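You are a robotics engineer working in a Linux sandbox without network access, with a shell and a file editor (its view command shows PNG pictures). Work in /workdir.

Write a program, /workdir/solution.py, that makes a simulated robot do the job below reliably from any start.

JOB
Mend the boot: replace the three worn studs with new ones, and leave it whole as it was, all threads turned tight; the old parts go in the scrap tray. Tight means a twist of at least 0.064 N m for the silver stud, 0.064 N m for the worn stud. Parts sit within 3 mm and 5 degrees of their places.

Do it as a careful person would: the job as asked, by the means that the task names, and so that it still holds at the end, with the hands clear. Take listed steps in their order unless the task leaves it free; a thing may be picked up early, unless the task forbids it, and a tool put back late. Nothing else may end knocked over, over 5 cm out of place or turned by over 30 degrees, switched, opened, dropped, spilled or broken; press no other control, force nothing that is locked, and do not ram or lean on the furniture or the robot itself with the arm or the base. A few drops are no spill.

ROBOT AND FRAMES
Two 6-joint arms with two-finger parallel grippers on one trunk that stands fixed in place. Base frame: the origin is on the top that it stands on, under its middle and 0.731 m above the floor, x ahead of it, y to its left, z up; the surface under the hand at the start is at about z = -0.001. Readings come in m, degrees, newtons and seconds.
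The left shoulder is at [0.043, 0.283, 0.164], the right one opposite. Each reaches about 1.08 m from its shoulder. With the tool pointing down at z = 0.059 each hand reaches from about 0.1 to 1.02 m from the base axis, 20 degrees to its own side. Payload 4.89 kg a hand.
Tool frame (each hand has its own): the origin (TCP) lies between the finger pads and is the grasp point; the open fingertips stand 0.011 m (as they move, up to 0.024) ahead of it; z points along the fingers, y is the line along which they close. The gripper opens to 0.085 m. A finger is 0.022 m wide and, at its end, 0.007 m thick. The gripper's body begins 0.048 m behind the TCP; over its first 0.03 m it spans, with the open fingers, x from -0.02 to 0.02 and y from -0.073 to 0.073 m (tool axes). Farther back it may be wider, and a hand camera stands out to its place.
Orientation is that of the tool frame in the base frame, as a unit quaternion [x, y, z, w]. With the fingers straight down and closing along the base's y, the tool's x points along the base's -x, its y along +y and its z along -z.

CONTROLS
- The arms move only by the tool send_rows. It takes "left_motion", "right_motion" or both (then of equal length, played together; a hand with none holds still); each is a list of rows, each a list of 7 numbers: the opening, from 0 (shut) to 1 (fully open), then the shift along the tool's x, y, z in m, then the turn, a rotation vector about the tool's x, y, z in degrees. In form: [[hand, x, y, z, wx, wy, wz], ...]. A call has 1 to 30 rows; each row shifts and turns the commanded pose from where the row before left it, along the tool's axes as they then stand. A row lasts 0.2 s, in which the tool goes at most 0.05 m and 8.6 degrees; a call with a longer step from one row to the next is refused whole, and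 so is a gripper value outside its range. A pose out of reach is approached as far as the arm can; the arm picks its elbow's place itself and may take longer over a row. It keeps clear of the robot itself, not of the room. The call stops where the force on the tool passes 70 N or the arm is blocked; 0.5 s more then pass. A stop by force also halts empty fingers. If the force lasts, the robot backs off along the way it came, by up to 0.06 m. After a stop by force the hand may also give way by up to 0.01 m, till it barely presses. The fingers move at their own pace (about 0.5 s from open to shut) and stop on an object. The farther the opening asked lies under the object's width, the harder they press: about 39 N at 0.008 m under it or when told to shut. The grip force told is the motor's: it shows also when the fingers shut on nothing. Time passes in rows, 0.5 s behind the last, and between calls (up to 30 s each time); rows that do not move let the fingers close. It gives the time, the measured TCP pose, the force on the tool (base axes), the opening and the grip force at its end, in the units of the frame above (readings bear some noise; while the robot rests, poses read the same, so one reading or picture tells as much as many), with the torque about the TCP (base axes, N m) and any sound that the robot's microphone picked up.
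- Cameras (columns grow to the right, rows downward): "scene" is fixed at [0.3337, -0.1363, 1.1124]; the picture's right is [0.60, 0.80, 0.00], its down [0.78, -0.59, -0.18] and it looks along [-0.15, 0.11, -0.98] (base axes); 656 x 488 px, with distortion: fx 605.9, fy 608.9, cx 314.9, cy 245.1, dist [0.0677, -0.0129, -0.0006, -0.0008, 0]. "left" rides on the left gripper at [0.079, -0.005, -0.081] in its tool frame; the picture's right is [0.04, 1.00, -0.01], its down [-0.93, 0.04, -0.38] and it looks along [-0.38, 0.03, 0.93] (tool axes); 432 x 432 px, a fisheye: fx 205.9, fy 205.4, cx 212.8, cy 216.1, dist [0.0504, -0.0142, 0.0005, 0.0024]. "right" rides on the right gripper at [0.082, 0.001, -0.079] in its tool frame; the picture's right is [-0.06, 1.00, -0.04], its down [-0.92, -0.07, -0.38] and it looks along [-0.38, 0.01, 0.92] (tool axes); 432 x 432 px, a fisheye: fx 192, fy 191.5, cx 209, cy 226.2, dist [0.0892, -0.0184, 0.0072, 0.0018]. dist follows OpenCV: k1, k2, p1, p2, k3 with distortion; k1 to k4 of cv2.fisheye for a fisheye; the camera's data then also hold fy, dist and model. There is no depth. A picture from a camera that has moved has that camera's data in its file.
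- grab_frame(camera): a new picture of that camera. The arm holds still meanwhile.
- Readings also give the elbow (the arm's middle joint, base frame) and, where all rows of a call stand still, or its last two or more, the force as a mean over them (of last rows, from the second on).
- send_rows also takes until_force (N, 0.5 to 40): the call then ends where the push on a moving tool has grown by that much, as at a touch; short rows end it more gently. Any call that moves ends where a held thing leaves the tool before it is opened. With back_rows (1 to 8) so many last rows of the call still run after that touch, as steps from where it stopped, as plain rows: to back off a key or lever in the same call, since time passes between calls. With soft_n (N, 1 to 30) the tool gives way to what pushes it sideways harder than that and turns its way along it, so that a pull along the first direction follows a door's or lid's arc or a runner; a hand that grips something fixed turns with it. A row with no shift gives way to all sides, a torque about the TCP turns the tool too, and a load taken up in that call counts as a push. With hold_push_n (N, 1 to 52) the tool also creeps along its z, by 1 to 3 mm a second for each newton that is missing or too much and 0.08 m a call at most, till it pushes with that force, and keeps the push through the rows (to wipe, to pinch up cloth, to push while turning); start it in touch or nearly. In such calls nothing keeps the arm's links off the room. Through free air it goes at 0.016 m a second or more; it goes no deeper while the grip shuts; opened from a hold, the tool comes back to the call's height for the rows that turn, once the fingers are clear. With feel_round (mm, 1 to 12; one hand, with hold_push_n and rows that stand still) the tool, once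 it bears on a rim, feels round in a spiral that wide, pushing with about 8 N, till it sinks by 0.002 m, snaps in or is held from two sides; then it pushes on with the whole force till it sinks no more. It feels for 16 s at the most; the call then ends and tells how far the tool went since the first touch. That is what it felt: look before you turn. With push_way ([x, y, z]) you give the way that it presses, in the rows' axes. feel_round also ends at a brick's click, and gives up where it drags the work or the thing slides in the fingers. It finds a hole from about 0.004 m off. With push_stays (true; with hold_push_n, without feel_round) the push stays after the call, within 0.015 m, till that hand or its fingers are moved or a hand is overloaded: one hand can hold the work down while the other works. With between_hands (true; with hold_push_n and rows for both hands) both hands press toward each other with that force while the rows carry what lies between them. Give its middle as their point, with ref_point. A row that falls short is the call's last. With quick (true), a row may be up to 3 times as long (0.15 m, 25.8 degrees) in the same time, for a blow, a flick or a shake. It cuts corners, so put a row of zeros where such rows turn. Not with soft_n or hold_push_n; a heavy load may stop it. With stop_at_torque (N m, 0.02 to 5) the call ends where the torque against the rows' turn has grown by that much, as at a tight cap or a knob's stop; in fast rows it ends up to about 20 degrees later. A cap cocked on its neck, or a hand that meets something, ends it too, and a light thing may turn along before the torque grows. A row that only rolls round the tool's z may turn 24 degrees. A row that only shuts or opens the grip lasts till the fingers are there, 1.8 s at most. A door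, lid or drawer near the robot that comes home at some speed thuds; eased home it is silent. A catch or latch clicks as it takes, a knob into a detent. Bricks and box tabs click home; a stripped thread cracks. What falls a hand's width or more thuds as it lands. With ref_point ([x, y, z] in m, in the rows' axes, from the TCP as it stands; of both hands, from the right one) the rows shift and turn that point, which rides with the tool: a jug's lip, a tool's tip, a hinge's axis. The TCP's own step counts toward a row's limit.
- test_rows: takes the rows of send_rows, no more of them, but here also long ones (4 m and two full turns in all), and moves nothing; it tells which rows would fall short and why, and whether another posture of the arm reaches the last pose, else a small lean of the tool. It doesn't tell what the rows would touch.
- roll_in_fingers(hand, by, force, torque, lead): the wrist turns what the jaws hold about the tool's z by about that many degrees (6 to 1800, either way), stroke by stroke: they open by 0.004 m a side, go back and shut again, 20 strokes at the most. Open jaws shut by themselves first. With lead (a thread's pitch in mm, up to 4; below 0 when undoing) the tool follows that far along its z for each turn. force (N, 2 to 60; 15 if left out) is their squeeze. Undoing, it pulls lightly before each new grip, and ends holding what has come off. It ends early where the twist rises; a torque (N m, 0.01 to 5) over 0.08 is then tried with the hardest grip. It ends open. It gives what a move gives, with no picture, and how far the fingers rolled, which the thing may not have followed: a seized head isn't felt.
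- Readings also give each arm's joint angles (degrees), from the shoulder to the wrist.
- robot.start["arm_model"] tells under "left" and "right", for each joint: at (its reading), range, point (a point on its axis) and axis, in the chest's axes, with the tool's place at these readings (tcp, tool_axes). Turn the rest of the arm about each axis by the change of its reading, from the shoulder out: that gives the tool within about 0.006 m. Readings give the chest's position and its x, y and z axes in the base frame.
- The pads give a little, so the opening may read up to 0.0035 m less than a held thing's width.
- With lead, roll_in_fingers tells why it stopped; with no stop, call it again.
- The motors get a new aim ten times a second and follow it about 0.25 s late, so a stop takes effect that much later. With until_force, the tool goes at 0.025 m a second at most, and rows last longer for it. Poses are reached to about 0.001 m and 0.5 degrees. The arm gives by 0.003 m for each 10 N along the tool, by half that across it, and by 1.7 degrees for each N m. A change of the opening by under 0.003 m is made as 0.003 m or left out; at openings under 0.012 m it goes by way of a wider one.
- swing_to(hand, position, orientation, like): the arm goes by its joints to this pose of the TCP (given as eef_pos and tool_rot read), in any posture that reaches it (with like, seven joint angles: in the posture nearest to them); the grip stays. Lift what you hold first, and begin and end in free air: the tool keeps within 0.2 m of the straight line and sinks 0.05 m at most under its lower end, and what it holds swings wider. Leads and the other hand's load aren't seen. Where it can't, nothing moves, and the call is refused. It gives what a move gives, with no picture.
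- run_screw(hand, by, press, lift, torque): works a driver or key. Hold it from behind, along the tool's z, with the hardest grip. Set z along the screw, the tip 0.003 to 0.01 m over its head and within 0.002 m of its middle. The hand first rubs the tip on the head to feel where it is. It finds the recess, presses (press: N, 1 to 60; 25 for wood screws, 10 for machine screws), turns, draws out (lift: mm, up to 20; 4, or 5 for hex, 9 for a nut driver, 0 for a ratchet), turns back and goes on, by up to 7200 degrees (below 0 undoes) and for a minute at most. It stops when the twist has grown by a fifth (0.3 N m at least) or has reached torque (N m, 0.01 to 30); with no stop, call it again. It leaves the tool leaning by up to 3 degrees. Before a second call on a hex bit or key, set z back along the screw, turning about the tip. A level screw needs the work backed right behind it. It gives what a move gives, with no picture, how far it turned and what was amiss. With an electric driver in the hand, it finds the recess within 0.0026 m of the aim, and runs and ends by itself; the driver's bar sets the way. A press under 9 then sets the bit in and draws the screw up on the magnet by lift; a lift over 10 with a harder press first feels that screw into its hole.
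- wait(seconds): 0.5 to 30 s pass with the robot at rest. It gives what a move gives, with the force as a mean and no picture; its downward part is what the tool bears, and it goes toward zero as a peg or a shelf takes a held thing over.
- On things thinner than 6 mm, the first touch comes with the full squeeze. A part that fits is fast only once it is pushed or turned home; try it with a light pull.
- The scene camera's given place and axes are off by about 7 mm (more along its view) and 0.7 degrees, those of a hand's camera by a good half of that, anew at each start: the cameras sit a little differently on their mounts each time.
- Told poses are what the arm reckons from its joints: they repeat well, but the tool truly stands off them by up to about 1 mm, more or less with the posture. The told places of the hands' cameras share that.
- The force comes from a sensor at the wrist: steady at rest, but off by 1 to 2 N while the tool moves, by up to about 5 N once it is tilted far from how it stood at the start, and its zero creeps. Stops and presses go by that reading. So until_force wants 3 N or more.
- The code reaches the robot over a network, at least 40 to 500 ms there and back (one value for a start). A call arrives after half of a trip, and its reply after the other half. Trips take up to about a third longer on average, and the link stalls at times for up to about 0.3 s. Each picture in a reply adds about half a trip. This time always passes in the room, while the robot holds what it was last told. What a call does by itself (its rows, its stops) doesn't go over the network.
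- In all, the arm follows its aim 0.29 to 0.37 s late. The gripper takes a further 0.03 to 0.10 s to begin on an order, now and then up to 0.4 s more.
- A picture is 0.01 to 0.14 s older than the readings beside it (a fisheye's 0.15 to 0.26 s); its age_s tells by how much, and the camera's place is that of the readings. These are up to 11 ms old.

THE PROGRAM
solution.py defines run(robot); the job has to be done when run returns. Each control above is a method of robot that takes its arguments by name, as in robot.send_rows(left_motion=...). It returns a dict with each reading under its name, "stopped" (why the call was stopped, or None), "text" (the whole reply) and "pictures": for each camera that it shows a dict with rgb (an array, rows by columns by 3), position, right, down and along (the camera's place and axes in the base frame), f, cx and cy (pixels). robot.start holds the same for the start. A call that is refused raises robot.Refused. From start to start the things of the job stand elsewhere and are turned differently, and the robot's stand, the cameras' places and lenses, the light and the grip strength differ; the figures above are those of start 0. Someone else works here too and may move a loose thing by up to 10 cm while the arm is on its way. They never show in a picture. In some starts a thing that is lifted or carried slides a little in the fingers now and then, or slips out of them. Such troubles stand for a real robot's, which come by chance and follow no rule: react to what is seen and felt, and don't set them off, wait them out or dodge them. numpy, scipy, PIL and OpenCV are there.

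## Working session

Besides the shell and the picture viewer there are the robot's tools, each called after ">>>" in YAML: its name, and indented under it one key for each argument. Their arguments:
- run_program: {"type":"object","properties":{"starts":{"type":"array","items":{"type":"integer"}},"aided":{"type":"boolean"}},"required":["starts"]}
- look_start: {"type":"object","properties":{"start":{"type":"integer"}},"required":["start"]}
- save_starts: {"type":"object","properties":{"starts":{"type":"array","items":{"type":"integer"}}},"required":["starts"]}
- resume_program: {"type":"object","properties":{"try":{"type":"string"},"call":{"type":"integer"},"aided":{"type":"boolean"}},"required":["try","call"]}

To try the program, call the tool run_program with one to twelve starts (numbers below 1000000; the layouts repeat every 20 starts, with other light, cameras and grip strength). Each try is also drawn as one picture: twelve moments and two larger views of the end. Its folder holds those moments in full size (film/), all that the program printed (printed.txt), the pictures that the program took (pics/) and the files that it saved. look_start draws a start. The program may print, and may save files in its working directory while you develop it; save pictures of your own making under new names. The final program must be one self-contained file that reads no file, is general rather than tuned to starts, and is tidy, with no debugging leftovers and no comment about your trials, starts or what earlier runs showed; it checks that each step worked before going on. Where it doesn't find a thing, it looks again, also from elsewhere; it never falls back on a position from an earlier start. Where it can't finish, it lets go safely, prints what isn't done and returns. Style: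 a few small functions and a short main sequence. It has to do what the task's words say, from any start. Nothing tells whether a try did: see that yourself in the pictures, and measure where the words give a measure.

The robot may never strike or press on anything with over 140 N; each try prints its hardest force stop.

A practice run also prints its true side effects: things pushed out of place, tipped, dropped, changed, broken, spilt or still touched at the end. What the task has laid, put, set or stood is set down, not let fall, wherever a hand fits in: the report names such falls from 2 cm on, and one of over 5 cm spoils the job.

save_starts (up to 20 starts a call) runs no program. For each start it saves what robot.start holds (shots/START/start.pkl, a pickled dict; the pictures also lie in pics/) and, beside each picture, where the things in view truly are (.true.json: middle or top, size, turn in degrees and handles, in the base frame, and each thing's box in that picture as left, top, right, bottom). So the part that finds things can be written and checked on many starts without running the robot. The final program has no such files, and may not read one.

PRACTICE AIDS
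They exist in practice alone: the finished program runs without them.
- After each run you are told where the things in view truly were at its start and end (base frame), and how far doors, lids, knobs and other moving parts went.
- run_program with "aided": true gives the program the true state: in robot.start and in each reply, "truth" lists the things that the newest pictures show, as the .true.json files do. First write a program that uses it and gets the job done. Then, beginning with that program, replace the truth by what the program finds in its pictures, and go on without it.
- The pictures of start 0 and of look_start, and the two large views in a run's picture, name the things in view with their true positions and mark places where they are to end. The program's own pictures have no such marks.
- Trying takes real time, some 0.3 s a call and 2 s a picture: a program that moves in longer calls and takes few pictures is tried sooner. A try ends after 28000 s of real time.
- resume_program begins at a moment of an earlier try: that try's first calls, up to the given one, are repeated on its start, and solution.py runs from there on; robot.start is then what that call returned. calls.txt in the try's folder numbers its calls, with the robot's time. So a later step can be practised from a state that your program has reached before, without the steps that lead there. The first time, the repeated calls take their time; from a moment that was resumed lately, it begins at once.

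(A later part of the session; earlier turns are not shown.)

```bash
cd /workdir && cat src/30_see.py
```

```text
def disc(radius, inner=-1.0):
    distance = np.linalg.norm(grid(0, radius, 1), axis=2)
    return (distance <= radius) & (distance > inner)


def table_map(picture, height, step=0.002):
    """Points of the work space at a height, and which of them are in the picture."""
    points = grid(np.array([0.25, 0, height]), 0.48, step)
    points = points[np.abs(points[:, 0, 0] - 0.25) < 0.32]
    return points, picture.shows(points)


def specks(image, radius):
    """How far an image rises above all straight strokes of twice that length that fit under it."""
    strokes = [(np.abs(grid(0, radius, 1) @ turn(Z, yaw) @ X) <= 0.5) & disc(radius) for yaw in range(0, 180, 15)]
    return image - np.max([cv2.morphologyEx(image, cv2.MORPH_OPEN, np.uint8(s)) for s in strokes], axis=0)


def find_knobs(picture, ground):
    """(score, point) of all that is as small as a stud and stands out from a level ground."""
    points = grid(np.array([*picture.eye[:2], ground + FLATS / 2]), picture.eye[2] - ground, 0.002)
    light, seen = cv2.GaussianBlur(picture.at(picture.light, points), (0, 0), 0.8), picture.shows(points)
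    score = seen * cv2.GaussianBlur(specks(light, 5) + specks(-light, 5) / 2, (0, 0), 1.5)
    found = (score == ndimage.maximum_filter(score, 11)) & (score > np.median(score[seen]) + 0.025)
    return list(zip(score[found], points[found]))


def find_box(picture, table, size):
    """The frame of the wooden block or of the red tray, and whether all of it was seen."""
    points, seen = table_map(picture, table + 0.6 * size[2])
    warm, yellow = (cv2.blur(picture.at(image, points), (3, 3)) for image in (picture.warm, picture.yellow))
    mask = ndimage.binary_opening(seen & (warm > 0.3) & ((yellow > 0.33 * warm) == (size == BLOCK_SIZE)), disc(2.5))
    labels, count = ndimage.label(mask)
    areas = np.bincount(labels.ravel())[1:] * 0.002 ** 2
    if not count or areas.max() < 0.15 * size[0] * size[1]:
        return None, False
    middle, sides, angle = cv2.minAreaRect(points[labels == areas.argmax() + 1][:, :2].astype(np.float32))
    excess = np.sort(sides)[::-1] - size[:2]
    frame = pose([*middle, table], turn(Z, (angle + 90 * (sides[0] < sides[1])) % 180))
    return frame, -0.008 < excess.min() and excess.max() < 0.02


def find_spot(picture, image, point, radius, reach):
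    """The middle and the depth of a round patch near a point, where the image is lower than around it."""
    points = grid(point, reach + 2 * radius, radius / 10)
    patch = picture.at(image, points)
    inner = cv2.filter2D(patch, -1, disc(7) / disc(7).sum())
    outer = ndimage.percentile_filter(patch, 30, footprint=disc(15.2, 14.8))
    score = np.where(np.linalg.norm(points - point, axis=2) <= reach, outer - inner, -np.inf)
    best = np.unravel_index(score.argmax(), score.shape)
    middle, depth = points[best], max(score[best], 1e-6)
    share = np.clip(2 - 3 * (patch - inner[best]) / depth, 0, 1) + 1e-9
    for _ in range(4):
        weight = share * (np.linalg.norm(points - middle, axis=2) < 1.5 * radius)
        middle = np.tensordot(weight, points, 2) / weight.sum()
    return middle, depth


def fit_edges(picture, edges, places, yaws, width):
    """The level frame, among places and yaws, in which a model's edges show best, and its score.

    An edge is (start, end, sign): to its left the thing is brighter (1), darker (-1) or either (0).
    """
    starts, ends, signs = (np.array(part) for part in zip(*edges))
    shares = np.linspace(0, 1, 2 + 84 // len(edges))[1:-1]
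    points = np.vstack([starts + share * (ends - starts) for share in shares])
    left, signs = np.tile(np.cross(Z, ends - starts), (len(shares), 1)), np.tile(signs, len(shares))
    left *= width / np.linalg.norm(left, axis=1, keepdims=True)
    light, scores = np.where(picture.free, picture.light, np.nan), []
    for yaw in yaws:
        inside, outside = (picture.at(light, places[:, None] + apply(spun(Z, yaw), points + side))
                           for side in (left, -left))
        step = np.nan_to_num(np.tanh((inside - outside) / 0.1))
        scores.append(np.where(signs, signs * step, 0.7 * np.abs(step)).mean(axis=1))
    i, j = np.unravel_index(np.argmax(scores), np.shape(scores))
    return pose(places[j], turn(Z, yaws[i])), scores[i][j]


def refit_edges(picture, edges, frame, width):
    places = grid(frame[:3, 3], 1.5 * width, width / 5).reshape(-1, 3)
    return fit_edges(picture, edges, places, heading(frame[:3, 0]) + np.arange(-8, 9), width)


def find_boot(picture, table):
    """The boot's frame, from the outline of its pale sole; or None."""
    corners = np.column_stack([SOLE, np.full(len(SOLE), SOLE_HEIGHT)])
    edges = [(a, b, 1) for a, b in zip(corners, np.roll(corners, -1, axis=0))]
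    edges += [((x + 0.011 * s, y - 0.005 * s, SEAT_HEIGHT), (x + 0.011 * s, y + 0.005 * s, SEAT_HEIGHT), -1)
              for x, y in SEATS for s in (-1, 1)]
    points, seen = table_map(picture, table + SOLE_HEIGHT, 0.005)
    light = ndimage.grey_closing(picture.at(picture.light, points), 5)
    ridge = cv2.GaussianBlur(seen * np.tanh(ndimage.white_tophat(light, 19) / 0.15), (0, 0), 5)
    places = points[ridge >= np.percentile(ridge, 93)] - SOLE_HEIGHT * Z
    rough = [fit_edges(picture, edges, places, np.arange(first, first + 180, 4), 0.006)[0] for first in (0, 180)]
    boot, score = max((refit_edges(picture, edges, frame, 0.003) for frame in rough), key=lambda fit: fit[1])
    return boot if score > 0.6 and picture.shows(apply(boot, corners)).mean() > 0.8 else None


def find_wall(picture, table):
    """A frame on the wall behind the table, from the dark crease at its foot; or None."""
    edges = [((0.01 * s, -0.1 * s, 0), (0.01 * s, 0.1 * s, 0), -1) for s in (-1, 1)]
    places = np.linspace([0.55, picture.eye[1], table], [0.85, picture.eye[1], table], 100)
    wall, score = fit_edges(picture, edges, places, np.arange(-12, 13), 0.01)
    return wall @ pose(-0.015 * X) if score > 0.5 else None


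def fit_lines(picture, lines, places, yaws):
    """The score and the level frame, among places and yaws, in which the picture's grain best follows some lines."""
    detail = cv2.GaussianBlur(picture.light, (0, 0), 0.6) - cv2.GaussianBlur(picture.light, (0, 0), 2.6) / 2
    slope = np.dstack(np.gradient(detail)) @ [1j, 1]
    grain = np.complex64(slope ** 2 / (np.abs(slope) ** 2 + 0.012 ** 2))[..., None].view(np.float32)
    samples = np.array([(point, point + (end - start) / 100) for start, end in lines
                        for point in np.linspace(start, end, int(gap(start, end) / 0.0011) + 2)[1:-1]])
    places, scores = places.reshape(-1, 3), []
    for yaw in yaws:
        points = samples @ turn(Z, yaw).T
        way = np.diff(picture.pixels(places.mean(axis=0) + points), axis=1)[:, 0] @ [1, 1j]
        across = picture.at(grain, places[:, None] + points[:, 0]) @ [1, 1j] * (np.abs(way) / way) ** 2
        scores.append(-across.real.mean(axis=1))
    i, j = np.unravel_index(np.argmax(scores), np.shape(scores))
    return scores[i][j], pose(places[j], turn(Z, yaws[i]))


def find_upright(picture, point, reach):
    """An upright stud's hexagon near a point: a score and its frame, x to a corner."""
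    corners = [turn(Z, yaw) @ X * CORNERS / 2 for yaw in range(0, 361, 60)]
    lines = list(zip(corners, corners[1:]))
    _, rough = fit_lines(picture, lines, grid(point, reach, 0.0006), range(0, 60, 6))
    return fit_lines(picture, lines, grid(rough[:3, 3], 0.0006, 0.0001), heading(rough[:3, 0]) + np.arange(-5, 6))


def find_lying(picture, point, reach):
    """A stud lying near a point: a score, its level frame (in the hexagon's middle, x to the tip) and its pitch."""
    a, b, h, r = CORNERS / 4, FLATS / 2, HEX_HEIGHT / 2, THREAD_RADIUS
    foot, tip = -h - THREAD_LENGTH, STUD_HEIGHT - h
    flank = np.array([((h, a, b), (-h, a, b)), ((h, 2 * a, 0), (-h, 2 * a, 0)), ((h, 0, b), (h, a, b)),
                      ((-h, 0, b), (-h, a, b)), ((-h, a, b), (-h, 2 * a, 0)), ((-h, a, -b), (-h, 2 * a, 0)),
                      ((-h, r, 0), (foot, r, 0)), ((h, 0.0074, 0), (tip - 0.001, 0.0048, 0)),
                      ((tip, 0.003, 0.002), (tip, 0, 0.003))])
    lines, fits = np.vstack([flank, flank * (1 - 2 * Y)]), []
    _, rough = fit_lines(picture, lines, grid(point, reach, 0.0008), range(0, 360, 8))
    for flip, pitch in itertools.product((0, 180), (0, TIPPED)):
        score, frame = fit_lines(picture, lines @ turn(Y, pitch).T, grid(rough[:3, 3], 0.0045, 0.00025),
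                                 heading(rough[:3, 0]) + flip + np.arange(-9, 10, 1.5))
        ends = picture.at(picture.light + picture.warm, apply(frame, np.outer([6.5, 8.5, -6.5, -8.5], X / 1000))[None])
        fits.append((score + 0.08 * np.tanh(ends[0] @ [2, 2, -2, -2]), frame, pitch))  # the thread is the dark end
    return max(fits, key=lambda fit: fit[0])


def is_brown(picture, point):
    """Whether a stud at a point has the colour of the worn ones."""
    return np.percentile(picture.at(picture.warm - picture.light, grid(point, 0.004, 0.001)), 10) > 0.6
```

```bash
cd /workdir && cat src/40_arm.py src/50_plan.py
```

```text
# ---------------------------------------------------------------- moving

def row_move(row):
    return pose(row[1:4], Rotation.from_rotvec(row[4:], degrees=True).as_matrix())


def row_count(a, b):
    """How many rows it takes from one pose to another at full speed."""
    angle = np.degrees(np.arccos(np.clip((np.trace(a[:3, :3].T @ b[:3, :3]) - 1) / 2, -1, 1)))
    return max(np.linalg.norm(b[:3, 3] - a[:3, 3]) / 0.045, angle / 8)


class Arm:
    """One arm: its readings and its moves."""

    def __init__(self, robot, side):
        self.robot, self.side, self.reply = robot, side, robot.start
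        self.linkage = Linkage(robot.start, side)
        self.aim, self.opening, self.unloaded = self.tool, min(self.width, 0.085), 0.0
        self.camera = Camera(robot.start["pictures"][side], self.tool)

    def read(self, name):
        return np.array(self.reply[f"{self.side}_{name}"])

    @property
    def tool(self):
        return pose(self.read("eef_pos"), Rotation.from_quat(self.read("tool_rot")).as_matrix())

    @property
    def joints(self):
        return self.read("joint angles")[[0, 1, 3, 4, 5, 6]]

    @property
    def width(self):
        return float(self.read("gripper_width"))

    @property
    def force(self):
        return self.read("mean force" if f"{self.side}_mean force" in self.reply else "ft_force")

    @property
    def roll(self):
        """The wrist's angle, growing as a stud is screwed in."""
        return self.linkage.sign * self.joints[5]

    @property
    def twisting(self):
        """The torque against screwing in."""
        return self.read("wrist_torque")[2]

    @property
    def holding(self):
        return self.read("finger_force") > 4 and self.width > self.opening + 0.0015

    def row(self, shift=(0, 0, 0), swing=(0, 0, 0)):
        return [round(self.opening / 0.085, 4), *map(float, shift), *map(float, swing)]

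    def row_between(self, start, goal):
        """The row from one pose to another, in the steps of 0.1 mm that the controls take."""
        move = np.linalg.inv(start) @ goal
        return self.row(np.round(move[:3, 3], 4), np.round(Rotation.from_matrix(move[:3, :3]).as_rotvec(degrees=True), 2))

    def rest(self, count=2):
        return [self.row()] * count

    def jaws(self, opening):
        self.opening = opening
        return [self.row()]

    def twist(self, angle, advance=0.0, pace=23.5):
        """Rows that roll the tool about its axis."""
        count = max(1, int(np.ceil(abs(angle) / pace)))
        steps = np.diff(np.round(np.linspace(0, advance, count + 1), 4))
        return [self.row((0, 0, step), (0, 0, angle / count)) for step in steps]

    def rows_through(self, path, speed=1.0):
        rows, here = [], self.aim
        for start, goal in zip([here] + path, path):
            count = int(np.ceil(row_count(start, goal) / speed + 1e-6))
            for i in range(count):
                rows.append(self.row_between(here, between(start, goal, (i + 1) / count)))
                here = here @ row_move(rows[-1])
        return rows

    def send(self, rows, **options):
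        """Play the rows and keep track of the pose that they command; returns why they were stopped, or None."""
        for first in range(0, len(rows), 30):
            self.reply = self.robot.send_rows(**{f"{self.side}_motion": rows[first:first + 30]}, **options)
            stop = self.reply["stopped"] or ("out of reach" if "out of reach" in self.reply["text"] else None)
            for row in rows[first:first + 30]:
                self.aim = self.aim @ row_move(row)
            if stop or "hold_push_n" in options or gap(self.aim[:3, 3], self.tool[:3, 3]) > 0.003:
                self.aim = self.tool
            if stop:
                return stop
        return None

    def can_follow(self, path):
        """Whether the controls, which keep the robot off itself, would take a path."""
        path = path[::len(path) // 28 + 1] + path[-1:]
        rows = [self.row_between(start, goal) for start, goal in zip([self.aim] + path, path)]
        return "short" not in self.robot.test_rows(**{f"{self.side}_motion": rows})["text"]

    def follow(self, path, speed=1.0):
        stop = self.send(self.rows_through(path, min(speed, 0.5) if self.holding else speed))
        need(not stop, stop)

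    def rise(self):
        self.follow([lifted(self.aim, HOVER)], 0.2)

    def lower(self, goal, beyond=0.0):
        """Sink to a pose, or beyond it; returns how far above it something was met, or None."""
        self.unloaded = self.force[2]
        heights = [*np.arange(self.aim[2, 3] - goal[2, 3], 0.004, -0.004), *np.arange(0.003, -beyond, -0.001), -beyond]
        stop = self.send(self.rows_through([lifted(goal, height) for height in heights]), until_force=3.5)
        need(not stop or not ("left the tool" in stop or "out of reach" in stop), stop)
        return self.tool[2, 3] - goal[2, 3] if stop else None

    def sweep(self, start, goal):
        """Poses, each within a row of the last, along a straight line in joint space."""
        count = int(np.abs(goal - start).max() / 0.8) + 2
        fine = [self.linkage.chain(q)[0] for q in np.linspace(start, goal, count)]
        path = [fine[0]]
        for this, following in zip(fine[1:], fine[2:]):
            if row_count(path[-1], following) > 0.97:
                path.append(this)
        return path[1:] + [fine[-1]]

    def look(self):
        self.reply = self.robot.wait(seconds=0.5)
        return Picture(self.robot.grab_frame(camera=self.side)["pictures"][self.side]["rgb"], self.camera, self.tool)


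def stow(arm):
    """Draw the spare arm in, stand it upright and turn its shoulder away from the work."""
    for q in ([0, -20, 105, 85, 90, 0], [0, -42, 105, 63, 90, 0], [0, -10, 18, 8, 90, 90],
              [40, 0, 18, 18, 90, 90], [90, 0, 18, 18, 90, 90]):
        arm.follow(arm.sweep(arm.joints, np.array(q, float)))
    need(np.abs(arm.joints - q).max() < 5, "the spare arm did not reach its place")


class Bench:
    """What is known of the table and the things on it."""

    def __init__(self, spare):
        self.height, self.wall = -0.005, pose(0.6 * X)
        self.boot = self.tray = self.block = None
        self.seats = ["unseen"] * len(SEATS)        # then "worn", "empty", "fitted" or "tight"
        self.filled = set(range(len(BLOCK_HOLES)))  # the holes of the block that hold a stud
        self.loose, self.scrapped = [], []          # where studs lie about, and where worn ones lie in the tray
        foot, base = pose(spare.linkage.base * [1, 1, 0]), pose()
        self.fixed = [box(pose(s[:3]), 0 * Z, 0 * Z, s[3]) for s in spare.linkage.spheres(spare.joints)[:9]] + [
            box(foot, 0 * Z, 0.17 * Z, 0.066), box(foot, -0.01 * Z, -0.01 * Z, 0.078),
            box(spare.tool, -0.25 * Z, -0.08 * Z, 0.11),
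            # the robot's mast: its foot, its bracket and its leaning pole
            box(base, (-0.015, 0, 0), (-0.015, 0, 0.04), 0.053),
            box(base, (-0.12, -0.026, 0.083), (0.076, 0.026, 0.114)),
            box(pose(0.11 * Z, turn(Y, -14)), 0 * Z, Z, 0.025),
            # all that lies beyond the spare arm
            box(base, (-1, -1, 0), (1, -0.5, 1))]

    def obstacles(self, without=None):
        """Everything in the way, leaving out a stud at the given point."""
        boxes = self.fixed + [box(pose(), (-1, -1, -1), (1, 1, self.height)), box(self.wall, (0, -1, 0), (1, 1, 1)),
                              box(self.wall, (-0.28, -1, 0.745), (1, 1, 1))]
        studs = self.loose + self.scrapped
        if self.boot is not None:
            sole = SOLE_HEIGHT
            boxes += [box(self.boot, *STAND),
                      box(self.boot, (-0.125, -0.028, 0), (0, 0.028, sole - 0.01), 0.01),
                      box(self.boot, (0.005, -0.038, 0.07), (0.095, 0.036, sole - 0.01), 0.01),
                      box(self.boot, (0.09, -0.025, 0.1), (0.132, 0.02, sole - 0.01), 0.01)]
            studs += [self.seat(i) + 0.008 * Z for i in range(len(SEATS))]
        if self.block is not None:
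            boxes += [box(self.block, np.multiply(BLOCK_SIZE, (-0.5, -0.5, 0)), np.multiply(BLOCK_SIZE, (0.5, 0.5, 1)))]
            studs += [self.hole(i) + 0.008 * Z for i in self.filled]
        if self.tray is not None:
            x, y, rim = np.multiply(TRAY_SIZE, (0.5, 0.5, 1)) - 0.002
            boxes += [box(self.tray, low, high, 0.002) for s in (-1, 1) for low, high in (
                ((s * x, -y, 0), (s * x, y, rim)), ((-x, s * y, 0), (x, s * y, rim)))]
        return Obstacles(boxes + [box(pose(p), 0 * Z, 0 * Z, 0.012) for p in studs
                                  if without is None or np.linalg.norm(p - without) > 0.015])

    def grounds(self):
        """The heights of all that a stud can lie on."""
        return self.height + np.array([0, TRAY_FLOOR, STAND[1][2], BLOCK_SIZE[2], SOLE_HEIGHT])

    def ground(self, point):
        """The height of what lies under a point."""
        local = within(self.boot, point)[:2]
        over = [True, self.in_tray(point), np.all((local > STAND[0][:2]) & (local < STAND[1][:2])),
                np.all(2 * np.abs(within(self.block, point)[:2]) < BLOCK_SIZE[:2]),
                point[2] > 0.1 and cv2.pointPolygonTest(np.float32(SOLE), tuple(local), False) > 0]
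        return self.grounds()[over].max()

    def in_tray(self, point):
        return np.all(2 * np.abs(within(self.tray, point)[:2]) < TRAY_SIZE[:2])

    def missing(self):
        """How many of the studs are not accounted for."""
        return NEW_STUDS + self.seats.count("empty") - len(self.filled) - len(self.loose) - len(self.scrapped)

    def forget(self, point):
        self.loose = [other for other in self.loose if gap(other, point) > 0.012]

    def seat(self, index):
        return apply(self.boot, [*SEATS[index], SEAT_HEIGHT])

    def free_holes(self):
        return [i for i in range(len(BLOCK_HOLES)) if i not in self.filled]

    def hole(self, index):
        return apply(self.block, [BLOCK_HOLES[index], 0, BLOCK_SIZE[2]])


class Planner:
    """Finds poses and paths on which the arm and the hand keep clear of the obstacles."""

    def __init__(self, arm, bench, opening, target=None):
        self.arm, self.obstacles = arm, bench.obstacles(target)
        self.hand = hand_spheres(opening, arm.camera.mount)

    def room(self, tool, q=None):
        """The least clearance in a pose; negative where it cannot be taken."""
        q = self.arm.linkage.joints(tool) if q is None else q
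        if q is None or abs(q[4] - 90) > 65 or not -25 < q[3] < 165:
            return -1.0
        links = self.arm.linkage.spheres(q)
        distance = self.obstacles.distance(np.vstack([apply(tool, self.hand[:, :3]), links[:, :3]]))
        return (distance - np.concatenate([self.hand[:, 3], links[:, 3] + 0.005])).min()

    def can_land(self, tool, least=0.0015):
        """Whether the hand can sink from above to a pose just over the ground."""
        return all(self.room(lifted(tool, height)) > least for height in (least + 0.002, HOVER))

    def exits(self, tool):
        """Poses in free air that can be reached from a pose by going up or backing off."""
        found, least = [], min(self.room(tool), 0.004) - 0.002
        for way in (Z, (Z - tool[:3, 2]) / 2, -tool[:3, 2]):
            for i in range(31):
                here = pose(way * 0.01 * i) @ tool
                room = self.room(here)
                if room < least or (i and here[2, 3] > 0.36):
                    break
                if room > 0.015 and i % 3 == 0:
                    found.append(here)
            if found and found[-1][2, 3] > 0.22:
                break
        return sorted(found, key=lambda here: here[2, 3])

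    def route(self, goal):
        """A clear path from where the tool is to a pose, or None."""
        linkage, outs, ins = self.arm.linkage, self.exits(self.arm.tool), self.exits(goal)
        for height in np.arange(0, 0.37, 0.04) if outs and ins else ():
            out, over = (next((p for p in poses if p[2, 3] >= height), poses[-1]) for poses in (outs, ins))
            start, end = linkage.joints(out), linkage.joints(over)
            count = int(np.abs((end - start) * [1, 1, 1, 0.5, 0.5, 0.2]).max()) + 2
            if all(self.room(linkage.chain(q)[0], q) > 0.014 for q in np.linspace(start, end, count)):
                return [out, out] + self.arm.sweep(start, end) + [over, goal]
        return None

    def ranked(self, options, least=0.003):
        """Of (cost, pose) pairs, the poses that can be taken: the roomiest and nearest first."""
        scored = []
        for cost, tool in options:
            room = self.room(tool)
            if room > least:
                travel = np.abs(self.arm.linkage.joints(tool) - self.arm.joints).max()
                scored.append((cost + 0.008 / min(room, 0.02) + travel / 400, tool))
        return [tool for _, tool in sorted(scored, key=lambda pair: pair[0])]

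    def go(self, options, least=0.003, sink=0.0):
        """Move to the best of the poses that there is a path to and that it can sink from; returns it, or None."""
        for tool in self.ranked(options, least)[:25]:
            path = self.route(tool)
            if path and self.arm.can_follow(path + [lifted(tool, -sink)]):
                self.arm.follow(path)
                return tool
        return None

    def hover(self, options, least=0.0015):
        """Move to just above the best of the poses that the hand can sink to; returns it, or None."""
        over = self.go([(cost + sum(0.3 for more in (2, 4) if not self.can_land(tool, more * least)), lifted(tool, HOVER))
                        for cost, tool in options if self.can_land(tool, least)], least, HOVER + 0.003)
        return None if over is None else lifted(over, -HOVER)
```

```bash
cd /workdir && cat src/60_survey.py
```

```text
# ---------------------------------------------------------------- finding things

Stud = collections.namedtuple("Stud", "frame pitch worn")  # a loose stud; a pitch of 90 is one on end
UPRIGHT = [(0, turn(Z, yaw) @ DOWN) for yaw in range(0, 360, 30)]
TOUR = np.array([(0.27, 0.02, 0.42), (0.22, -0.2, 0.32), (0.14, -0.02, 0.3), (0.15, -0.25, 0.22), (0.4, -0.12, 0.3),
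                 (0.4, 0.16, 0.32), (0.16, 0.2, 0.32), (0.36, -0.36, 0.26), (0.55, 0.0, 0.26), (0.55, -0.28, 0.26),
                 (0.5, 0.33, 0.3), (0.03, -0.17, 0.26), (0.3, 0.38, 0.3), (0.03, 0.15, 0.26)])


def look(arm, bench):
    """Take a picture, and note the places of the tray and the block where it shows them whole."""
    picture = arm.look()
    tray, whole = find_box(picture, bench.height, TRAY_SIZE)
    if whole:
        bench.tray = tray
    block, whole = find_box(picture, bench.height, BLOCK_SIZE)
    if whole:
        flipped = bench.block is not None and block[:3, 0] @ bench.block[:3, 0] < 0
        bench.block = block @ spun(Z, 180 * flipped)
    return picture


def try_view(arm, bench, point, distance, attitudes=UPRIGHT):
    """Look at a point from about that far above it, or from as near to that as there is room; None if there is none."""
    planner, options, camera = Planner(arm, bench, arm.width), [], arm.camera
    for farther, aside in itertools.product((0, 0.03, 0.07, 0.12, 0.17), grid(0, 0.2, 0.2).reshape(-1, 3)):
        eye = point + (distance + farther) * (Z + aside)
        if planner.obstacles.distance(np.linspace(point, eye, 20)[4:]).min() > 0.008:
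            for cost, axes in attitudes:
                tool = pose(eye - axes @ camera.mount[:3, 3], axes)
                if camera.shows(camera.pixels(within(tool, point)), 25):
                    options.append((cost + 15 * farther + 4 * np.linalg.norm(aside), tool))
    return None if planner.go(options, 0.008) is None else look(arm, bench)


def view(arm, bench, point, distance, attitudes=UPRIGHT):
    picture = try_view(arm, bench, point, distance, attitudes)
    need(picture, "the camera has no clear way")
    return picture


def tour(arm, bench, stops=TOUR):
    """Pictures of the table, from one place after another."""
    return filter(None, (try_view(arm, bench, stop * (1 - Z), stop[2]) for stop in stops))


def survey(arm, bench):
    """Look over the table until the boot, the block and the tray are found."""
    for picture in tour(arm, bench):
        if bench.boot is None:
            bench.boot = find_boot(picture, bench.height)
        if all(thing is not None for thing in (bench.boot, bench.block, bench.tray)):
            picture = view(arm, bench, np.array([0.42, -0.1, 0]), 0.36, [(0, turn(Z, -90) @ DOWN)])
            wall = find_wall(picture, bench.height)
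            bench.wall = bench.wall if wall is None else wall
            return
    raise Setback("the boot, the stud block or the tray was not found")


def spot_worn(picture, seat, reach):
    """The middle of a worn stud's hexagon near a seat, or None."""
    middle, depth = find_spot(picture, np.exp(picture.light - picture.warm), seat + MIDDLE * Z, 0.008, reach)
    return middle if depth > 0.2 and is_brown(picture, middle) else None


def sight_worn(arm, bench):
    """(picture, seat, pixel) of the worn studs, seen from all round."""
    picture = view(arm, bench, apply(bench.boot, SEAT_HEIGHT * Z), 0.26)
    worn = [i for i in range(len(SEATS)) if spot_worn(picture, bench.seat(i), 0.016) is not None]
    need(len(worn) == NEW_STUDS, "the three worn studs were not seen")
    sightings = []
    for k, yaw in enumerate(range(-210, 90, 40)):
        lean, distance = (28, 0, -28, 0)[k % 4], (0.13, 0.24, 0.13, 0.135)[k % 4]
        attitudes = [(abs(by) / 30 + 3 * less, turn(Z, yaw + by) @ DOWN @ turn(X, lean * (1 - less)))
                     for by in (-20, 0, 20) for less in (0, 0.5, 1)]
        picture = try_view(arm, bench, bench.seat(worn[k * len(worn) // 8]), distance, attitudes)
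        for i in worn:
            if picture and picture.shows(bench.seat(i), 25) and picture.slant(bench.seat(i)) < 0.7:
                middle = spot_worn(picture, bench.seat(i), 0.02)
                if middle is not None:
                    sightings.append((picture, i, picture.pixels(middle)))
    need(len(sightings) >= 8, "the worn studs were not seen from enough sides")
    return sightings


def adjust(arm, bench, sightings, height_known):
    """Fit the camera's seat on the hand and the boot's exact place to the sightings."""
    mount, boot = arm.camera.mount, bench.boot

    def misfit(v):
        arm.camera.mount = mount @ pose(v[:3], Rotation.from_rotvec(v[3:6]).as_matrix())
        bench.boot = boot @ pose(v[6:9], Rotation.from_rotvec(v[9] * Z).as_matrix())
        errors = [p.pixels(bench.seat(i) + MIDDLE * Z) - pixel for p, i, pixel in sightings]
        return np.concatenate([*errors, 50 * v[:3], 30 * v[3:6], [2e4 * height_known * (bench.boot[2, 3] - bench.height)]])

    errors = misfit(optimize.least_squares(misfit, np.zeros(10), x_scale=0.001, loss="soft_l1", f_scale=0.5).x)
    print('cal', len(sightings), np.std(errors).round(2), 'height', bench.boot[2, 3])  # DEBUG
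    need(np.median(np.abs(errors)) < 1, "the views of the boot do not agree")
    bench.height = bench.boot[2, 3]


def calibrate(arm, bench):
    """Find how the camera truly sits, from views of the worn studs and a touch on the table."""
    sightings = sight_worn(arm, bench)
    adjust(arm, bench, sightings, False)
    height = touch_table(arm, bench, bench.boot[:3, 3] + 0.15 * X, 0)
    arm.rise()
    need(abs(height) < 0.005, "the table is not where it was seen")
    bench.height += height
    adjust(arm, bench, sightings, True)


def knobs(picture, bench):
    """The points of a picture where an unknown stud may lie, the clearest first."""
    obstacles = bench.obstacles()
    found = [(score, point) for ground in bench.grounds() if ground < picture.eye[2] - 0.1
             for score, point in find_knobs(picture, ground) if bench.ground(point) == ground
             and obstacles.distance(np.linspace(point + 0.003 * Z, picture.eye, 60)).min() > 0.003]
    return [point for _, point in sorted(found, key=lambda pair: -pair[0])]


def examine(arm, bench, point):
    """The loose stud near a point, seen from straight above; or None."""
    for _ in range(3):
        picture = try_view(arm, bench, point, 0.13)
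        bench.forget(point)
        if picture is None:
            return None
        score, frame, pitch = max(find_lying(picture, point, 0.014), (*find_upright(picture, point + 0.008 * Z, 0.01), 90),
                                  key=lambda fit: fit[0])
        point = frame[:3, 3]
        point[2] = bench.ground(point) + FLATS / 2
        print('  examine', point, round(heading(frame[:3, 0])), pitch, round(score, 2), round(picture.slant(point), 2))  # DEBUG
        if score < 0.3 or picture.slant(point) < 0.08:
            break
    bench.forget(point)
    if score < 0.4 or bench.obstacles().distance(point[None])[0] < 0.002:
        return None
    stud = Stud(frame, pitch, is_brown(picture, point))
    (bench.scrapped if stud.worn and bench.in_tray(point) else bench.loose).append(point)
    return stud


def search(arm, bench, near):
    """Look over the table, beginning near a point, until all studs are accounted for."""
    refuted, pictures = [], tour(arm, bench, sorted(TOUR, key=lambda stop: gap(stop, near)))
    while bench.missing() > 0:
        picture = next(pictures, None)
        need(picture, "a stud was not found")
        for point in knobs(picture, bench)[:3]:
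            known = refuted + bench.loose + bench.scrapped
            if bench.missing() > 0 and all(gap(point, other) > 0.015 for other in known) and not examine(arm, bench, point):
                refuted.append(point)


def view_box(arm, bench, frame, size):
    """A picture of the tray or the block from straight above; it is followed if it has been moved."""
    distance = 0.18
    for _ in range(5):
        picture = view(arm, bench, frame[:3, 3], distance)
        found, whole = find_box(picture, bench.height, size)
        if whole and distance < 0.25 and gap(found[:3, 3], frame[:3, 3]) < 0.02:
            return picture
        frame, distance = frame if found is None else found, 0.22 if whole else 0.36
    raise Setback("the tray or the stud block was not found again")


def inspect_block(arm, bench):
    """Note the block's exact place and which of its holes are filled."""
    picture = view_box(arm, bench, bench.block, BLOCK_SIZE)
    depths = [find_spot(picture, picture.warm, bench.hole(i) + MIDDLE * Z, 0.008, 0.005)[1] for i in range(len(BLOCK_HOLES))]
    print('  block', np.round(depths, 2), [round(find_upright(picture, bench.hole(i) + HEX_HEIGHT * Z, 0.004)[0], 2) for i in range(3)])  # DEBUG
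    bench.filled = {i for i, depth in enumerate(depths) if depth > 0.25}


def inspect_tray(arm, bench):
    """Note the tray's exact place and the worn studs in it."""
    view_box(arm, bench, bench.tray, TRAY_SIZE)


def inspect_seat(arm, bench, index):
    """Note what a seat of the boot holds; returns its exact frame, x to a corner of the stud on it."""
    seat = bench.seat(index)
    picture = view(arm, bench, seat, 0.15)
    score, frame = find_upright(picture, seat + HEX_HEIGHT * Z, 0.004)
    hole, depth = find_spot(picture, np.exp(picture.light), seat, 0.0028, 0.004)
    print('  seat', index, round(score, 2), frame[:3, 3] - seat, round(heading(frame[:3, 0]) - heading(bench.boot[:3, 0])) % 60, hole - seat, round(depth, 2), is_brown(picture, frame[:3, 3]))  # DEBUG
    if bench.seats[index] == "empty":
        return pose(hole)
    if is_brown(picture, frame[:3, 3]):
        bench.seats[index] = "worn"
    elif bench.seats[index] != "tight":
        bench.seats[index] = "fitted"
    return lifted(frame, -HEX_HEIGHT)


def take_stock(arm, bench, near):
    """Look afresh where everything is; loose studs are first looked for near a point."""
    for index in range(len(SEATS)):
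        inspect_seat(arm, bench, index)
    inspect_tray(arm, bench)
    inspect_block(arm, bench)
    for point in list(bench.loose):
        examine(arm, bench, point)
    search(arm, bench, near)
```

```bash
cd /workdir && cat src/70_handle.py src/80_screw.py src/90_main.py; cat dev/log.py dev/e0.py dev/wrap.py dev/lg.sh build.sh
```

```text
# ---------------------------------------------------------------- handling loose studs

def side_grip(stud, tilt, ahead):
    """The tool across a lying stud, leaning towards the frame's x, with the pads' lowest corner
    on the ground and that far ahead of the frame's origin."""
    axes = turn(Y, tilt) @ turn(Z, 180) @ DOWN
    corner = axes @ [np.copysign(PAD_WIDTH / 2, tilt), 0, FINGERTIP]
    return stud @ pose([ahead, 0, -FLATS / 2] - corner, axes)


def carrying_grips(stud):
    """(cost, pose, opening) of grips by which a loose stud can be carried, best by its sides."""
    grips = []
    for yaw, tilt in itertools.product(range(0, 360, 15), (-45, -30, -15, 0, 15, 30)):
        across = STUD_OUTLINE @ turn(Z, yaw)[:2, 1]
        frame = stud.frame @ spun(Z, yaw) @ pose((across.max() + across.min()) / 2 * Y)
        lean = abs(tilt - (stud.pitch == TIPPED) * 15 * np.cos(np.radians(yaw)))
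        for aside in (0,) if tilt else (0, -0.006, 0.006, -0.009, 0.009):
            cost = lean / 40 + bool(yaw % 180) / 2 + bool(yaw % 90) + 1e4 * aside ** 2
            ahead = np.copysign(PAD_WIDTH / 2 * (1 - abs(tilt) / 45), tilt) + aside
            grips.append((1 + cost, side_grip(frame, tilt, ahead), LOOSE if np.ptp(across) < 0.02 else WIDE))
    return grips


def at_hole(bench, index, hold):
    """Tool poses that have a held stud upright, its thread's end at the mouth of a hole in the block."""
    return [pose(bench.hole(index) + (HEX_HEIGHT / 2 + THREAD_LENGTH) * Z, turn(Z, yaw) @ turn(Y, -90)) @ hold
            for yaw in range(0, 360, 10)]


def standing_holds(arm, bench):
    """(cost, the tool in the stud's frame) of the grips that can stand a lying stud in a free hole.

    They take the hexagon at a slant and leave half of the thread free.
    """
    holds, planner = [], Planner(arm, bench, LOOSE)
    for cost, tilt in ((0, 20), (0.1, 25), (0.3, 30), (0.3, 60)):
        ahead = PAD_WIDTH * np.cos(np.radians(tilt)) - (HEX_HEIGHT + THREAD_LENGTH) / 2
        hold = side_grip(pose(), tilt, ahead) @ spun(Z, 180 * (tilt > 45))
        if any(planner.can_land(tool, 0.005) for i in bench.free_holes() for tool in at_hole(bench, i, hold)):
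            holds.append((cost, hold))
    return holds


def open_spots(bench, near):
    """Points of the table with nothing close by, the nearest to a point first."""
    spots = grid(np.array([0.28, -0.06, bench.height]), 0.3, 0.03).reshape(-1, 3)
    spots = spots[(bench.obstacles().distance(spots + 0.05 * Z) > 0.049) & (spots[:, 0] > 0.08)]
    return sorted(spots, key=lambda spot: gap(spot, near))


def touch_table(arm, bench, near, tilt):
    """Bring the hand, leaning by that much, down on an open part of the table; returns the height of the touch."""
    tools = [(gap(spot, near) * 5, side_grip(pose(spot + FLATS / 2 * Z, turn(Z, yaw)), -tilt, 0))
             for spot in open_spots(bench, near)[:40:4] for yaw in range(0, 360, 45)]
    tool = Planner(arm, bench, WIDE).hover(tools, 0.006)
    need(tool is not None, "there is no free place on the table")
    height = arm.lower(tool, 0.008)
    need(height is not None, "the table was not felt")
    return height


def withdraw(arm):
    """Let go and lift the hand clear."""
    arm.send(arm.jaws(LOOSE if arm.width < 0.02 else WIDE))
    arm.send(arm.rest(1))
    arm.rise()


def pick_loose(arm, bench, stud, grips):
    """Pick up a loose stud by the best of some grips; returns that grip's cost and the tool in the stud's frame."""
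    planners = {opening: Planner(arm, bench, opening, stud.frame[:3, 3]) for opening in (LOOSE, WIDE)}
    grips = [grip for grip in grips if planners[grip[2]].can_land(grip[1])]
    for cost, grip, opening in sorted(grips, key=lambda grip: grip[0] + 0.9 * (not planners[grip[2]].can_land(grip[1], 0.004))):
        arm.jaws(opening)
        if planners[opening].hover([(0, grip)]) is not None:
            break
    else:
        raise Setback("a stud lies where the fingers do not fit")
    height = arm.lower(grip, 0.005)
    print('  pick', np.degrees(np.arccos(-grip[2, 2])).round(), 'yaw', round(heading(stud.frame[:3, :3].T @ grip[:3, 1]) - 90), 'cost', round(cost, 2), 'touch', height and round(height, 4))  # DEBUG
    need(height is not None and height < 0.004, "the fingers did not come down beside the stud")
    arm.send([row for step in np.arange(HOLD, opening - 0.003, 0.004)[::-1] for row in arm.jaws(step)] + arm.rest())
    print('  width', arm.width)  # DEBUG
    need(arm.holding, "the stud was missed")
    rise = (CORNERS - FLATS) / 2 * (arm.width < 0.0165 or stud.pitch > 0)  # it may roll on to a corner in the grip
    bench.forget(stud.frame[:3, 3])
    arm.rise()
    need(arm.holding, "the stud slipped away")
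    return cost, np.linalg.inv(lifted(stud.frame, rise) @ spun(Y, stud.pitch)) @ grip


def lay_out(arm, bench, hold):
    """Lay the held stud flat on the open table, so that it can be taken at a slant."""
    planner, holds, places = Planner(arm, bench, WIDE), standing_holds(arm, bench), []
    for spot in open_spots(bench, arm.tool[:3, 3]):
        for stud in (pose(spot + FLATS / 2 * Z, turn(Z, yaw)) for yaw in range(0, 360, 30)):
            costs = [cost for cost, next_hold in holds
                     if all(planner.can_land(stud @ spun(Z, slack) @ next_hold, 0.012) for slack in (-12, 12))]
            if costs and planner.can_land(stud @ hold, 0.012):
                places.append((min(costs), stud @ hold))
        if len(places) > 12:
            break
    place = planner.hover(places)
    need(place is not None, "there is no free place on the table")
    need(arm.lower(place, 0.005) is not None, "the table was not felt")
    bench.loose.append((place @ np.linalg.inv(hold))[:3, 3])
    withdraw(arm)


def stand_in_block(arm, bench, hold):
    """Stand the held stud in a free hole of the block, feeling for the hole by light touches."""
    tools = [(0, tool) for i in bench.free_holes() for tool in at_hole(bench, i, hold)]
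    tool = Planner(arm, bench, LOOSE).hover(tools, 0.004)
    need(tool is not None, "no hole of the block can be reached")
    thread = apply(tool @ np.linalg.inv(hold), -(HEX_HEIGHT / 2 + THREAD_LENGTH) * X)
    picture = arm.look()
    hole, depth = find_spot(picture, picture.light, thread, 0.0028, 0.0035)
    R = turn(Z, heading(tool[:3, 2])); print('  hole', (hole - thread) @ R, round(depth, 2), 'tilt', np.degrees(np.arccos(-tool[2, 2])).round(), arm.width)  # DEBUG
    need(depth > 0.2, "the hole in the block was not seen")
    for k in range(24):
        mouth = pose(hole - thread + 0.0005 * k ** 0.5 * turn(Z, 137.5 * k) @ X) @ tool
        height = arm.lower(mouth, 0.006)
        print('  hop', k, ((arm.tool - pose(hole - thread) @ tool)[:3, 3] @ R * 1000).round(1))  # DEBUG
        need(height is not None, "the block was not felt")
        if height < -0.0015:
            bench.filled.add(min(bench.free_holes(), key=lambda i: gap(bench.hole(i), hole)))
            return withdraw(arm)
        arm.follow([lifted(arm.aim, 0.0045)])
    raise Setback("the stud did not find the hole in the block")


def discard(arm, bench):
    """Set the held stud down on a free part of the scrap tray's floor."""
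    inspect_tray(arm, bench)
    spots = [apply(bench.tray, [x, y, TRAY_FLOOR]) for x in np.linspace(-0.04, 0.04, 5) for y in (-0.018, 0, 0.018)]
    place = Planner(arm, bench, WIDE).hover([(0, pose(spot + FINGERTIP * Z, axes)) for spot in spots for _, axes in UPRIGHT])
    need(place is not None, "the tray cannot be reached")
    height = arm.lower(place, 0.003)
    print('  tray', height)  # DEBUG
    need(height is not None, "the tray's floor was not felt")
    bench.scrapped.append(apply(place, (FINGERTIP - FLATS / 2) * Z))
    withdraw(arm)


def clear_away(arm, bench):
    """Take a loose stud: a worn one to the tray, a new one to the block or to where it can be stood up from."""
    stud = examine(arm, bench, bench.loose[-1])
    need(stud, "a stud is no longer where it lay")
    grips = carrying_grips(stud)
    if not stud.worn and not stud.pitch:
        grips += [(cost, stud.frame @ hold, LOOSE) for cost, hold in standing_holds(arm, bench)]
    cost, hold = pick_loose(arm, bench, stud, grips)
    if stud.worn:
        discard(arm, bench)
    elif cost < 1:
        stand_in_block(arm, bench, hold)
    else:
        need(stud.pitch < 90, "a stud stood on end")
        lay_out(arm, bench, hold)


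# ---------------------------------------------------------------- screwing

def over_upright(arm, bench, foot, roll, step):
    """Hover over a frame, turned by a multiple of a step so that the wrist is near an angle; returns the grip there."""
    tools = [foot @ pose(GRIP_HEIGHT * Z, turn(Z, yaw) @ DOWN) for yaw in range(0, 360, step)]
    planner = Planner(arm, bench, LOOSE, foot[:3, 3])
    grip = planner.hover([(abs(arm.linkage.roll(tool) - roll) / 30, tool) for tool in tools], 0.001)
    need(grip is not None, "a stud's place cannot be reached")
    return grip


def take_upright(arm, bench, foot, roll):
    """Grip an upright stud by two flats, with the wrist as near to an angle as its hexagon allows."""
    arm.jaws(LOOSE)
    need(arm.lower(over_upright(arm, bench, foot, roll, 60)) is None, "the fingers did not come down beside the stud")
    arm.send(arm.jaws(FIRM) + arm.rest())
    need(arm.holding, "the stud was missed")


def screw(arm, angle, pace=23.5, **options):
    """Turn the held stud along its thread; returns why that was stopped, or None."""
    return arm.send(arm.twist(angle, angle / 360 * PITCH, pace), **options)


def regrip(arm, roll, height):
    """Let go of a mounted stud and take it again at a height, with the wrist near an angle."""
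    arm.send(arm.jaws(LOOSE))
    back = arm.twist(60 * int((roll - arm.roll) / 60), np.clip(arm.aim[2, 3] - height, -0.001, 0.001))
    stop = arm.send(back + arm.rest() + arm.jaws(FIRM) + arm.rest())
    need(not stop and arm.holding, "the stud was lost between two strokes")


def threaded(arm):
    """Whether the held stud resists a light pull."""
    arm.send([arm.row(-PULL * Z)] + arm.rest(3))
    fast = arm.force[2] < arm.unloaded - 3
    print('  pull', round(arm.force[2] - arm.unloaded, 1))  # DEBUG
    if fast:
        arm.send([arm.row(PULL * Z)])
    return fast


def unscrew(arm, bench, index):
    """Turn a worn stud out and put it in the scrap tray."""
    seat = inspect_seat(arm, bench, index)
    need(bench.seats[index] == "worn", "the worn stud was not seen on its seat")
    take_upright(arm, bench, seat, ROLL_LIMIT)
    for _ in range(12):
        need(not screw(arm, -ROLL_LIMIT - arm.roll), "the worn stud would not turn")
        if not threaded(arm):
            arm.rise()
            need(arm.holding, "the worn stud slipped away")
            bench.seats[index] = "empty"
            return discard(arm, bench)
        regrip(arm, ROLL_LIMIT, arm.aim[2, 3])
    raise Setback("the worn stud would not come out")


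def start_thread(arm):
    """Press the held stud lightly into the mouth of its hole and turn it until the thread has taken."""
    z = arm.tool[2, 3]  # DEBUG
    arm.send(arm.rest(5), hold_push_n=4)
    print('  pushed', round(arm.tool[2, 3] - z, 4))  # DEBUG
    arm.send(arm.twist(ROLL_LIMIT - arm.roll), hold_push_n=4)
    print('  turned', round(arm.tool[2, 3] - z, 4))  # DEBUG
    need(threaded(arm), "the thread did not take")


def turn_home(arm, seat, free_turns):
    """Screw the held stud in, briskly for some turns, then slowly until it is tight, and let go."""
    for _ in range(16):
        if arm.roll > ROLL_LIMIT - 60:
            regrip(arm, -ROLL_LIMIT, seat[2, 3] + GRIP_HEIGHT + max(free_turns + 1, 0.5) * PITCH)
        angle = ROLL_LIMIT - arm.roll
        free_turns -= angle / 360
        if screw(arm, angle, 23.5 if free_turns > 0 else 11, stop_at_torque=0.06):
            print('  stop', arm.twisting, round(free_turns, 2), arm.roll)  # DEBUG
            screw(arm, min(40, ROLL_LIMIT + 5 - arm.roll), 2, stop_at_torque=0.1)
            print('  twist', arm.twisting, arm.roll)  # DEBUG
            if arm.twisting > 0.14:
                return withdraw(arm)
    raise Setback("a stud would not come tight")


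def fit_new(arm, bench, index):
    """Take a new stud out of the block and screw it into an empty seat."""
    seat = inspect_seat(arm, bench, index)
    need(bench.seats[index] == "empty" and bench.filled, "the seat is not empty, or no new stud is at hand")
    hole = min(bench.filled)
    picture = view(arm, bench, bench.hole(hole), 0.15)
    score, stud = find_upright(picture, bench.hole(hole) + HEX_HEIGHT * Z, 0.005)
    print('  new', stud[:3, 3] - bench.hole(hole), round(score, 2))  # DEBUG
    need(score > 0.3, "the new stud was not seen in the block")
    take_upright(arm, bench, lifted(stud, -HEX_HEIGHT), -ROLL_LIMIT)
    arm.rise()
    bench.filled.remove(hole)
    height = arm.lower(over_upright(arm, bench, lifted(seat, THREAD_LENGTH), -ROLL_LIMIT, 10), 0.004)
    print('  mouth', height)  # DEBUG
    need(height is not None, "the seat was not felt")
    start_thread(arm)
    turn_home(arm, seat, 4.3)
    bench.seats[index] = "tight"


def tighten(arm, bench, index):
    """Make sure that a stud which is already in the boot is tight."""
    seat = inspect_seat(arm, bench, index)
    need(bench.seats[index] == "fitted", "the stud was not seen on its seat")
    take_upright(arm, bench, seat, -ROLL_LIMIT)
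    if not threaded(arm):
        start_thread(arm)
    turn_home(arm, seat, 0)
    bench.seats[index] = "tight"


# ---------------------------------------------------------------- the job

def work(arm, bench):
    """Do the next thing that is left to do; returns whether there was any."""
    if bench.loose:
        clear_away(arm, bench)
        return True
    for state, action in (("empty", fit_new), ("worn", unscrew), ("fitted", tighten)):
        if state in bench.seats:
            action(arm, bench, bench.seats.index(state))
            return True
    return False


def free_hand(arm, bench):
    """After a setback: let go of a stud that is fast, lay down one that is not, and lift the hand."""
    if arm.holding and not (arm.tool[2, 3] > SOLE_HEIGHT and threaded(arm)):
        arm.rise()
        touch_table(arm, bench, arm.tool[:3, 3], 30)
    withdraw(arm)


def run(robot):
    arm, spare = Arm(robot, "left"), Arm(robot, "right")
    arm.jaws(LOOSE)
    arm.follow([pose([0.4, max(arm.tool[1, 3], 0.1), 0.33], DOWN)])
    stow(spare)
    bench = Bench(spare)
    survey(arm, bench)
    calibrate(arm, bench)
    print('boot err')  # DEBUG
    near = bench.block[:3, 3]
    for _ in range(4):
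        try:
            take_stock(arm, bench, near)
            while work(arm, bench):
                print('STATE', bench.seats, bench.filled, len(bench.loose))  # DEBUG
            take_stock(arm, bench, near)
            break
        except Setback as setback:
            print("Setback:", setback)
            free_hand(arm, bench)
            near = arm.tool[:3, 3]
    view(arm, bench, TOUR[0] * (1 - Z), TOUR[0][2])
import time, pickle
np.set_printoptions(precision=4,suppress=True,linewidth=200)
class Logged:
    def __init__(s,robot,verbose=True):
        s.r=robot; s.start=robot.start; s.Refused=robot.Refused; s.n=0; s.t0=time.time(); s.truth=robot.start.get('truth'); s.verbose=verbose
    def __getattr__(s,name):
        def call(**kw):
            rep=getattr(s.r,name)(**kw); s.n+=1
            if name=='grab_frame':
                s.truth=rep.get('truth',s.truth); return rep
            if 'clock' not in rep: return rep
            k='right' if 'right_motion' in kw else 'left'
            extra=[l[:150] for l in rep['text'].split('\n') if not l.startswith(('left_','right_','chest','clock','right joints','left joints','stops so')) and 'changed by as much' not in l]
            opts={a:b for a,b in kw.items() if 'motion' not in a}
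            if (s.verbose and name!='wait') or extra:
                print(f"  #{s.n} t={rep['clock']}/{time.time()-s.t0:.0f} {k[0]}{len(kw.get(k+'_motion',[]))} {opts or ''} p={rep[k+'_eef_pos']} F={rep.get(k+'_mean force',rep[k+'_ft_force'])} Tz={rep[k+'_wrist_torque'][2]} w={rep[k+'_gripper_width']} gf={rep[k+'_finger_force']} j6={rep[k+'_joint angles'][6]}"+(' STOP' if rep['stopped'] else '')+(' >> '+' | '.join(extra) if extra else ''),flush=True)
            return rep
        return call
def true_frames(T):
    ly=[t for t in T if t['name']=='silver stud' and t['tilt']>60]; z0=ly[0]['foot_top_z'][0]
    st=[t for t in T if t['name']=='silver stud' and t['tilt']==0 and t['centre'][2]<0.1][0]
    w=np.array([t['centre'] for t in T if t['name']=='worn stud']); by=[t['yaw'] for t in T if t['name']=='worn stud'][0]
    boot=pose([0,0,z0],turn(Z,by)); boot[:2,3]=w[:,:2].mean(0)-turn(Z,by)[:2,:2]@SEATS[[0,3,4]].mean(0)
    tr=[t for t in T if t['name']=='scrap tray' and 'top' in t][0]; tray=pose([*tr['top'][:2],z0],turn(Z,tr['yaw']))
    return z0,boot,tray,st,ly
def tofile():
    import sys
    sys.stdout=open('log.txt','w',buffering=1)

import inspect
def _look(self):
    self.reply = self.robot.wait(seconds=0.5)
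    d=self.robot.grab_frame(camera=self.side)["pictures"][self.side]
    tag='/'.join(f.function for f in inspect.stack()[1:6] if f.function not in ('look','view','try_view','<genexpr>','work','run','<module>','main','call','wrap','_run','_run_code','_run_module_as_main'))
    pickle.dump(dict(png=cv2.imencode('.png',np.asarray(d['rgb'],np.uint8))[1],lens={k:v for k,v in d.items() if k!='rgb'},tool=self.tool,mount=self.camera.mount,truth=self.robot.truth,tag=tag),open(f'p_{self.robot.n:04}.pkl','wb'))
    print(f'  #{self.robot.n} picture {tag}')
    return Picture(d["rgb"], self.camera, self.tool)
Arm.look=_look
def near(robot,p,name='stud'):
    return min((t for t in robot.truth if t['name'].endswith(name) and 'centre' in t),key=lambda t:np.linalg.norm(np.array(t['centre'])-p),default=None)
def brief(t): return t and (t['centre'],t['yaw'],t['tilt'],t['foot_top_z'])
_send=Arm.send
def _send2(self,rows,**o):
    r=_send(self,rows,**o)
    if getattr(self.robot,'verbose',0)==2: print('     err',((self.tool-self.aim)[:3,3]*1000).round(1))
    return r
Arm.send=_send2
WRAP=False
WRAP=True
_run=run
def run(robot):
    import traceback
    if not isinstance(robot,Logged) and _run.__name__=='run' and WRAP: robot=Logged(robot,True); tofile()
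    try: _run(robot)
    except Exception: print(traceback.format_exc())
#!/bin/sh
# short log
for d in runs/$1*; do echo "== $d"; sed -n '/boot err/,$p' $d/log.txt | grep -v '^  #.*j6=[-0-9.]*\( STOP\)\?$' | grep -v 'picture\|^     err' | cut -c1-${2:-260}; done
#!/bin/sh
cd /workdir; cat src/*.py dev/log.py ${1:-dev/e0.py} dev/wrap.py > solution.py; python3 -c "import solution"
```

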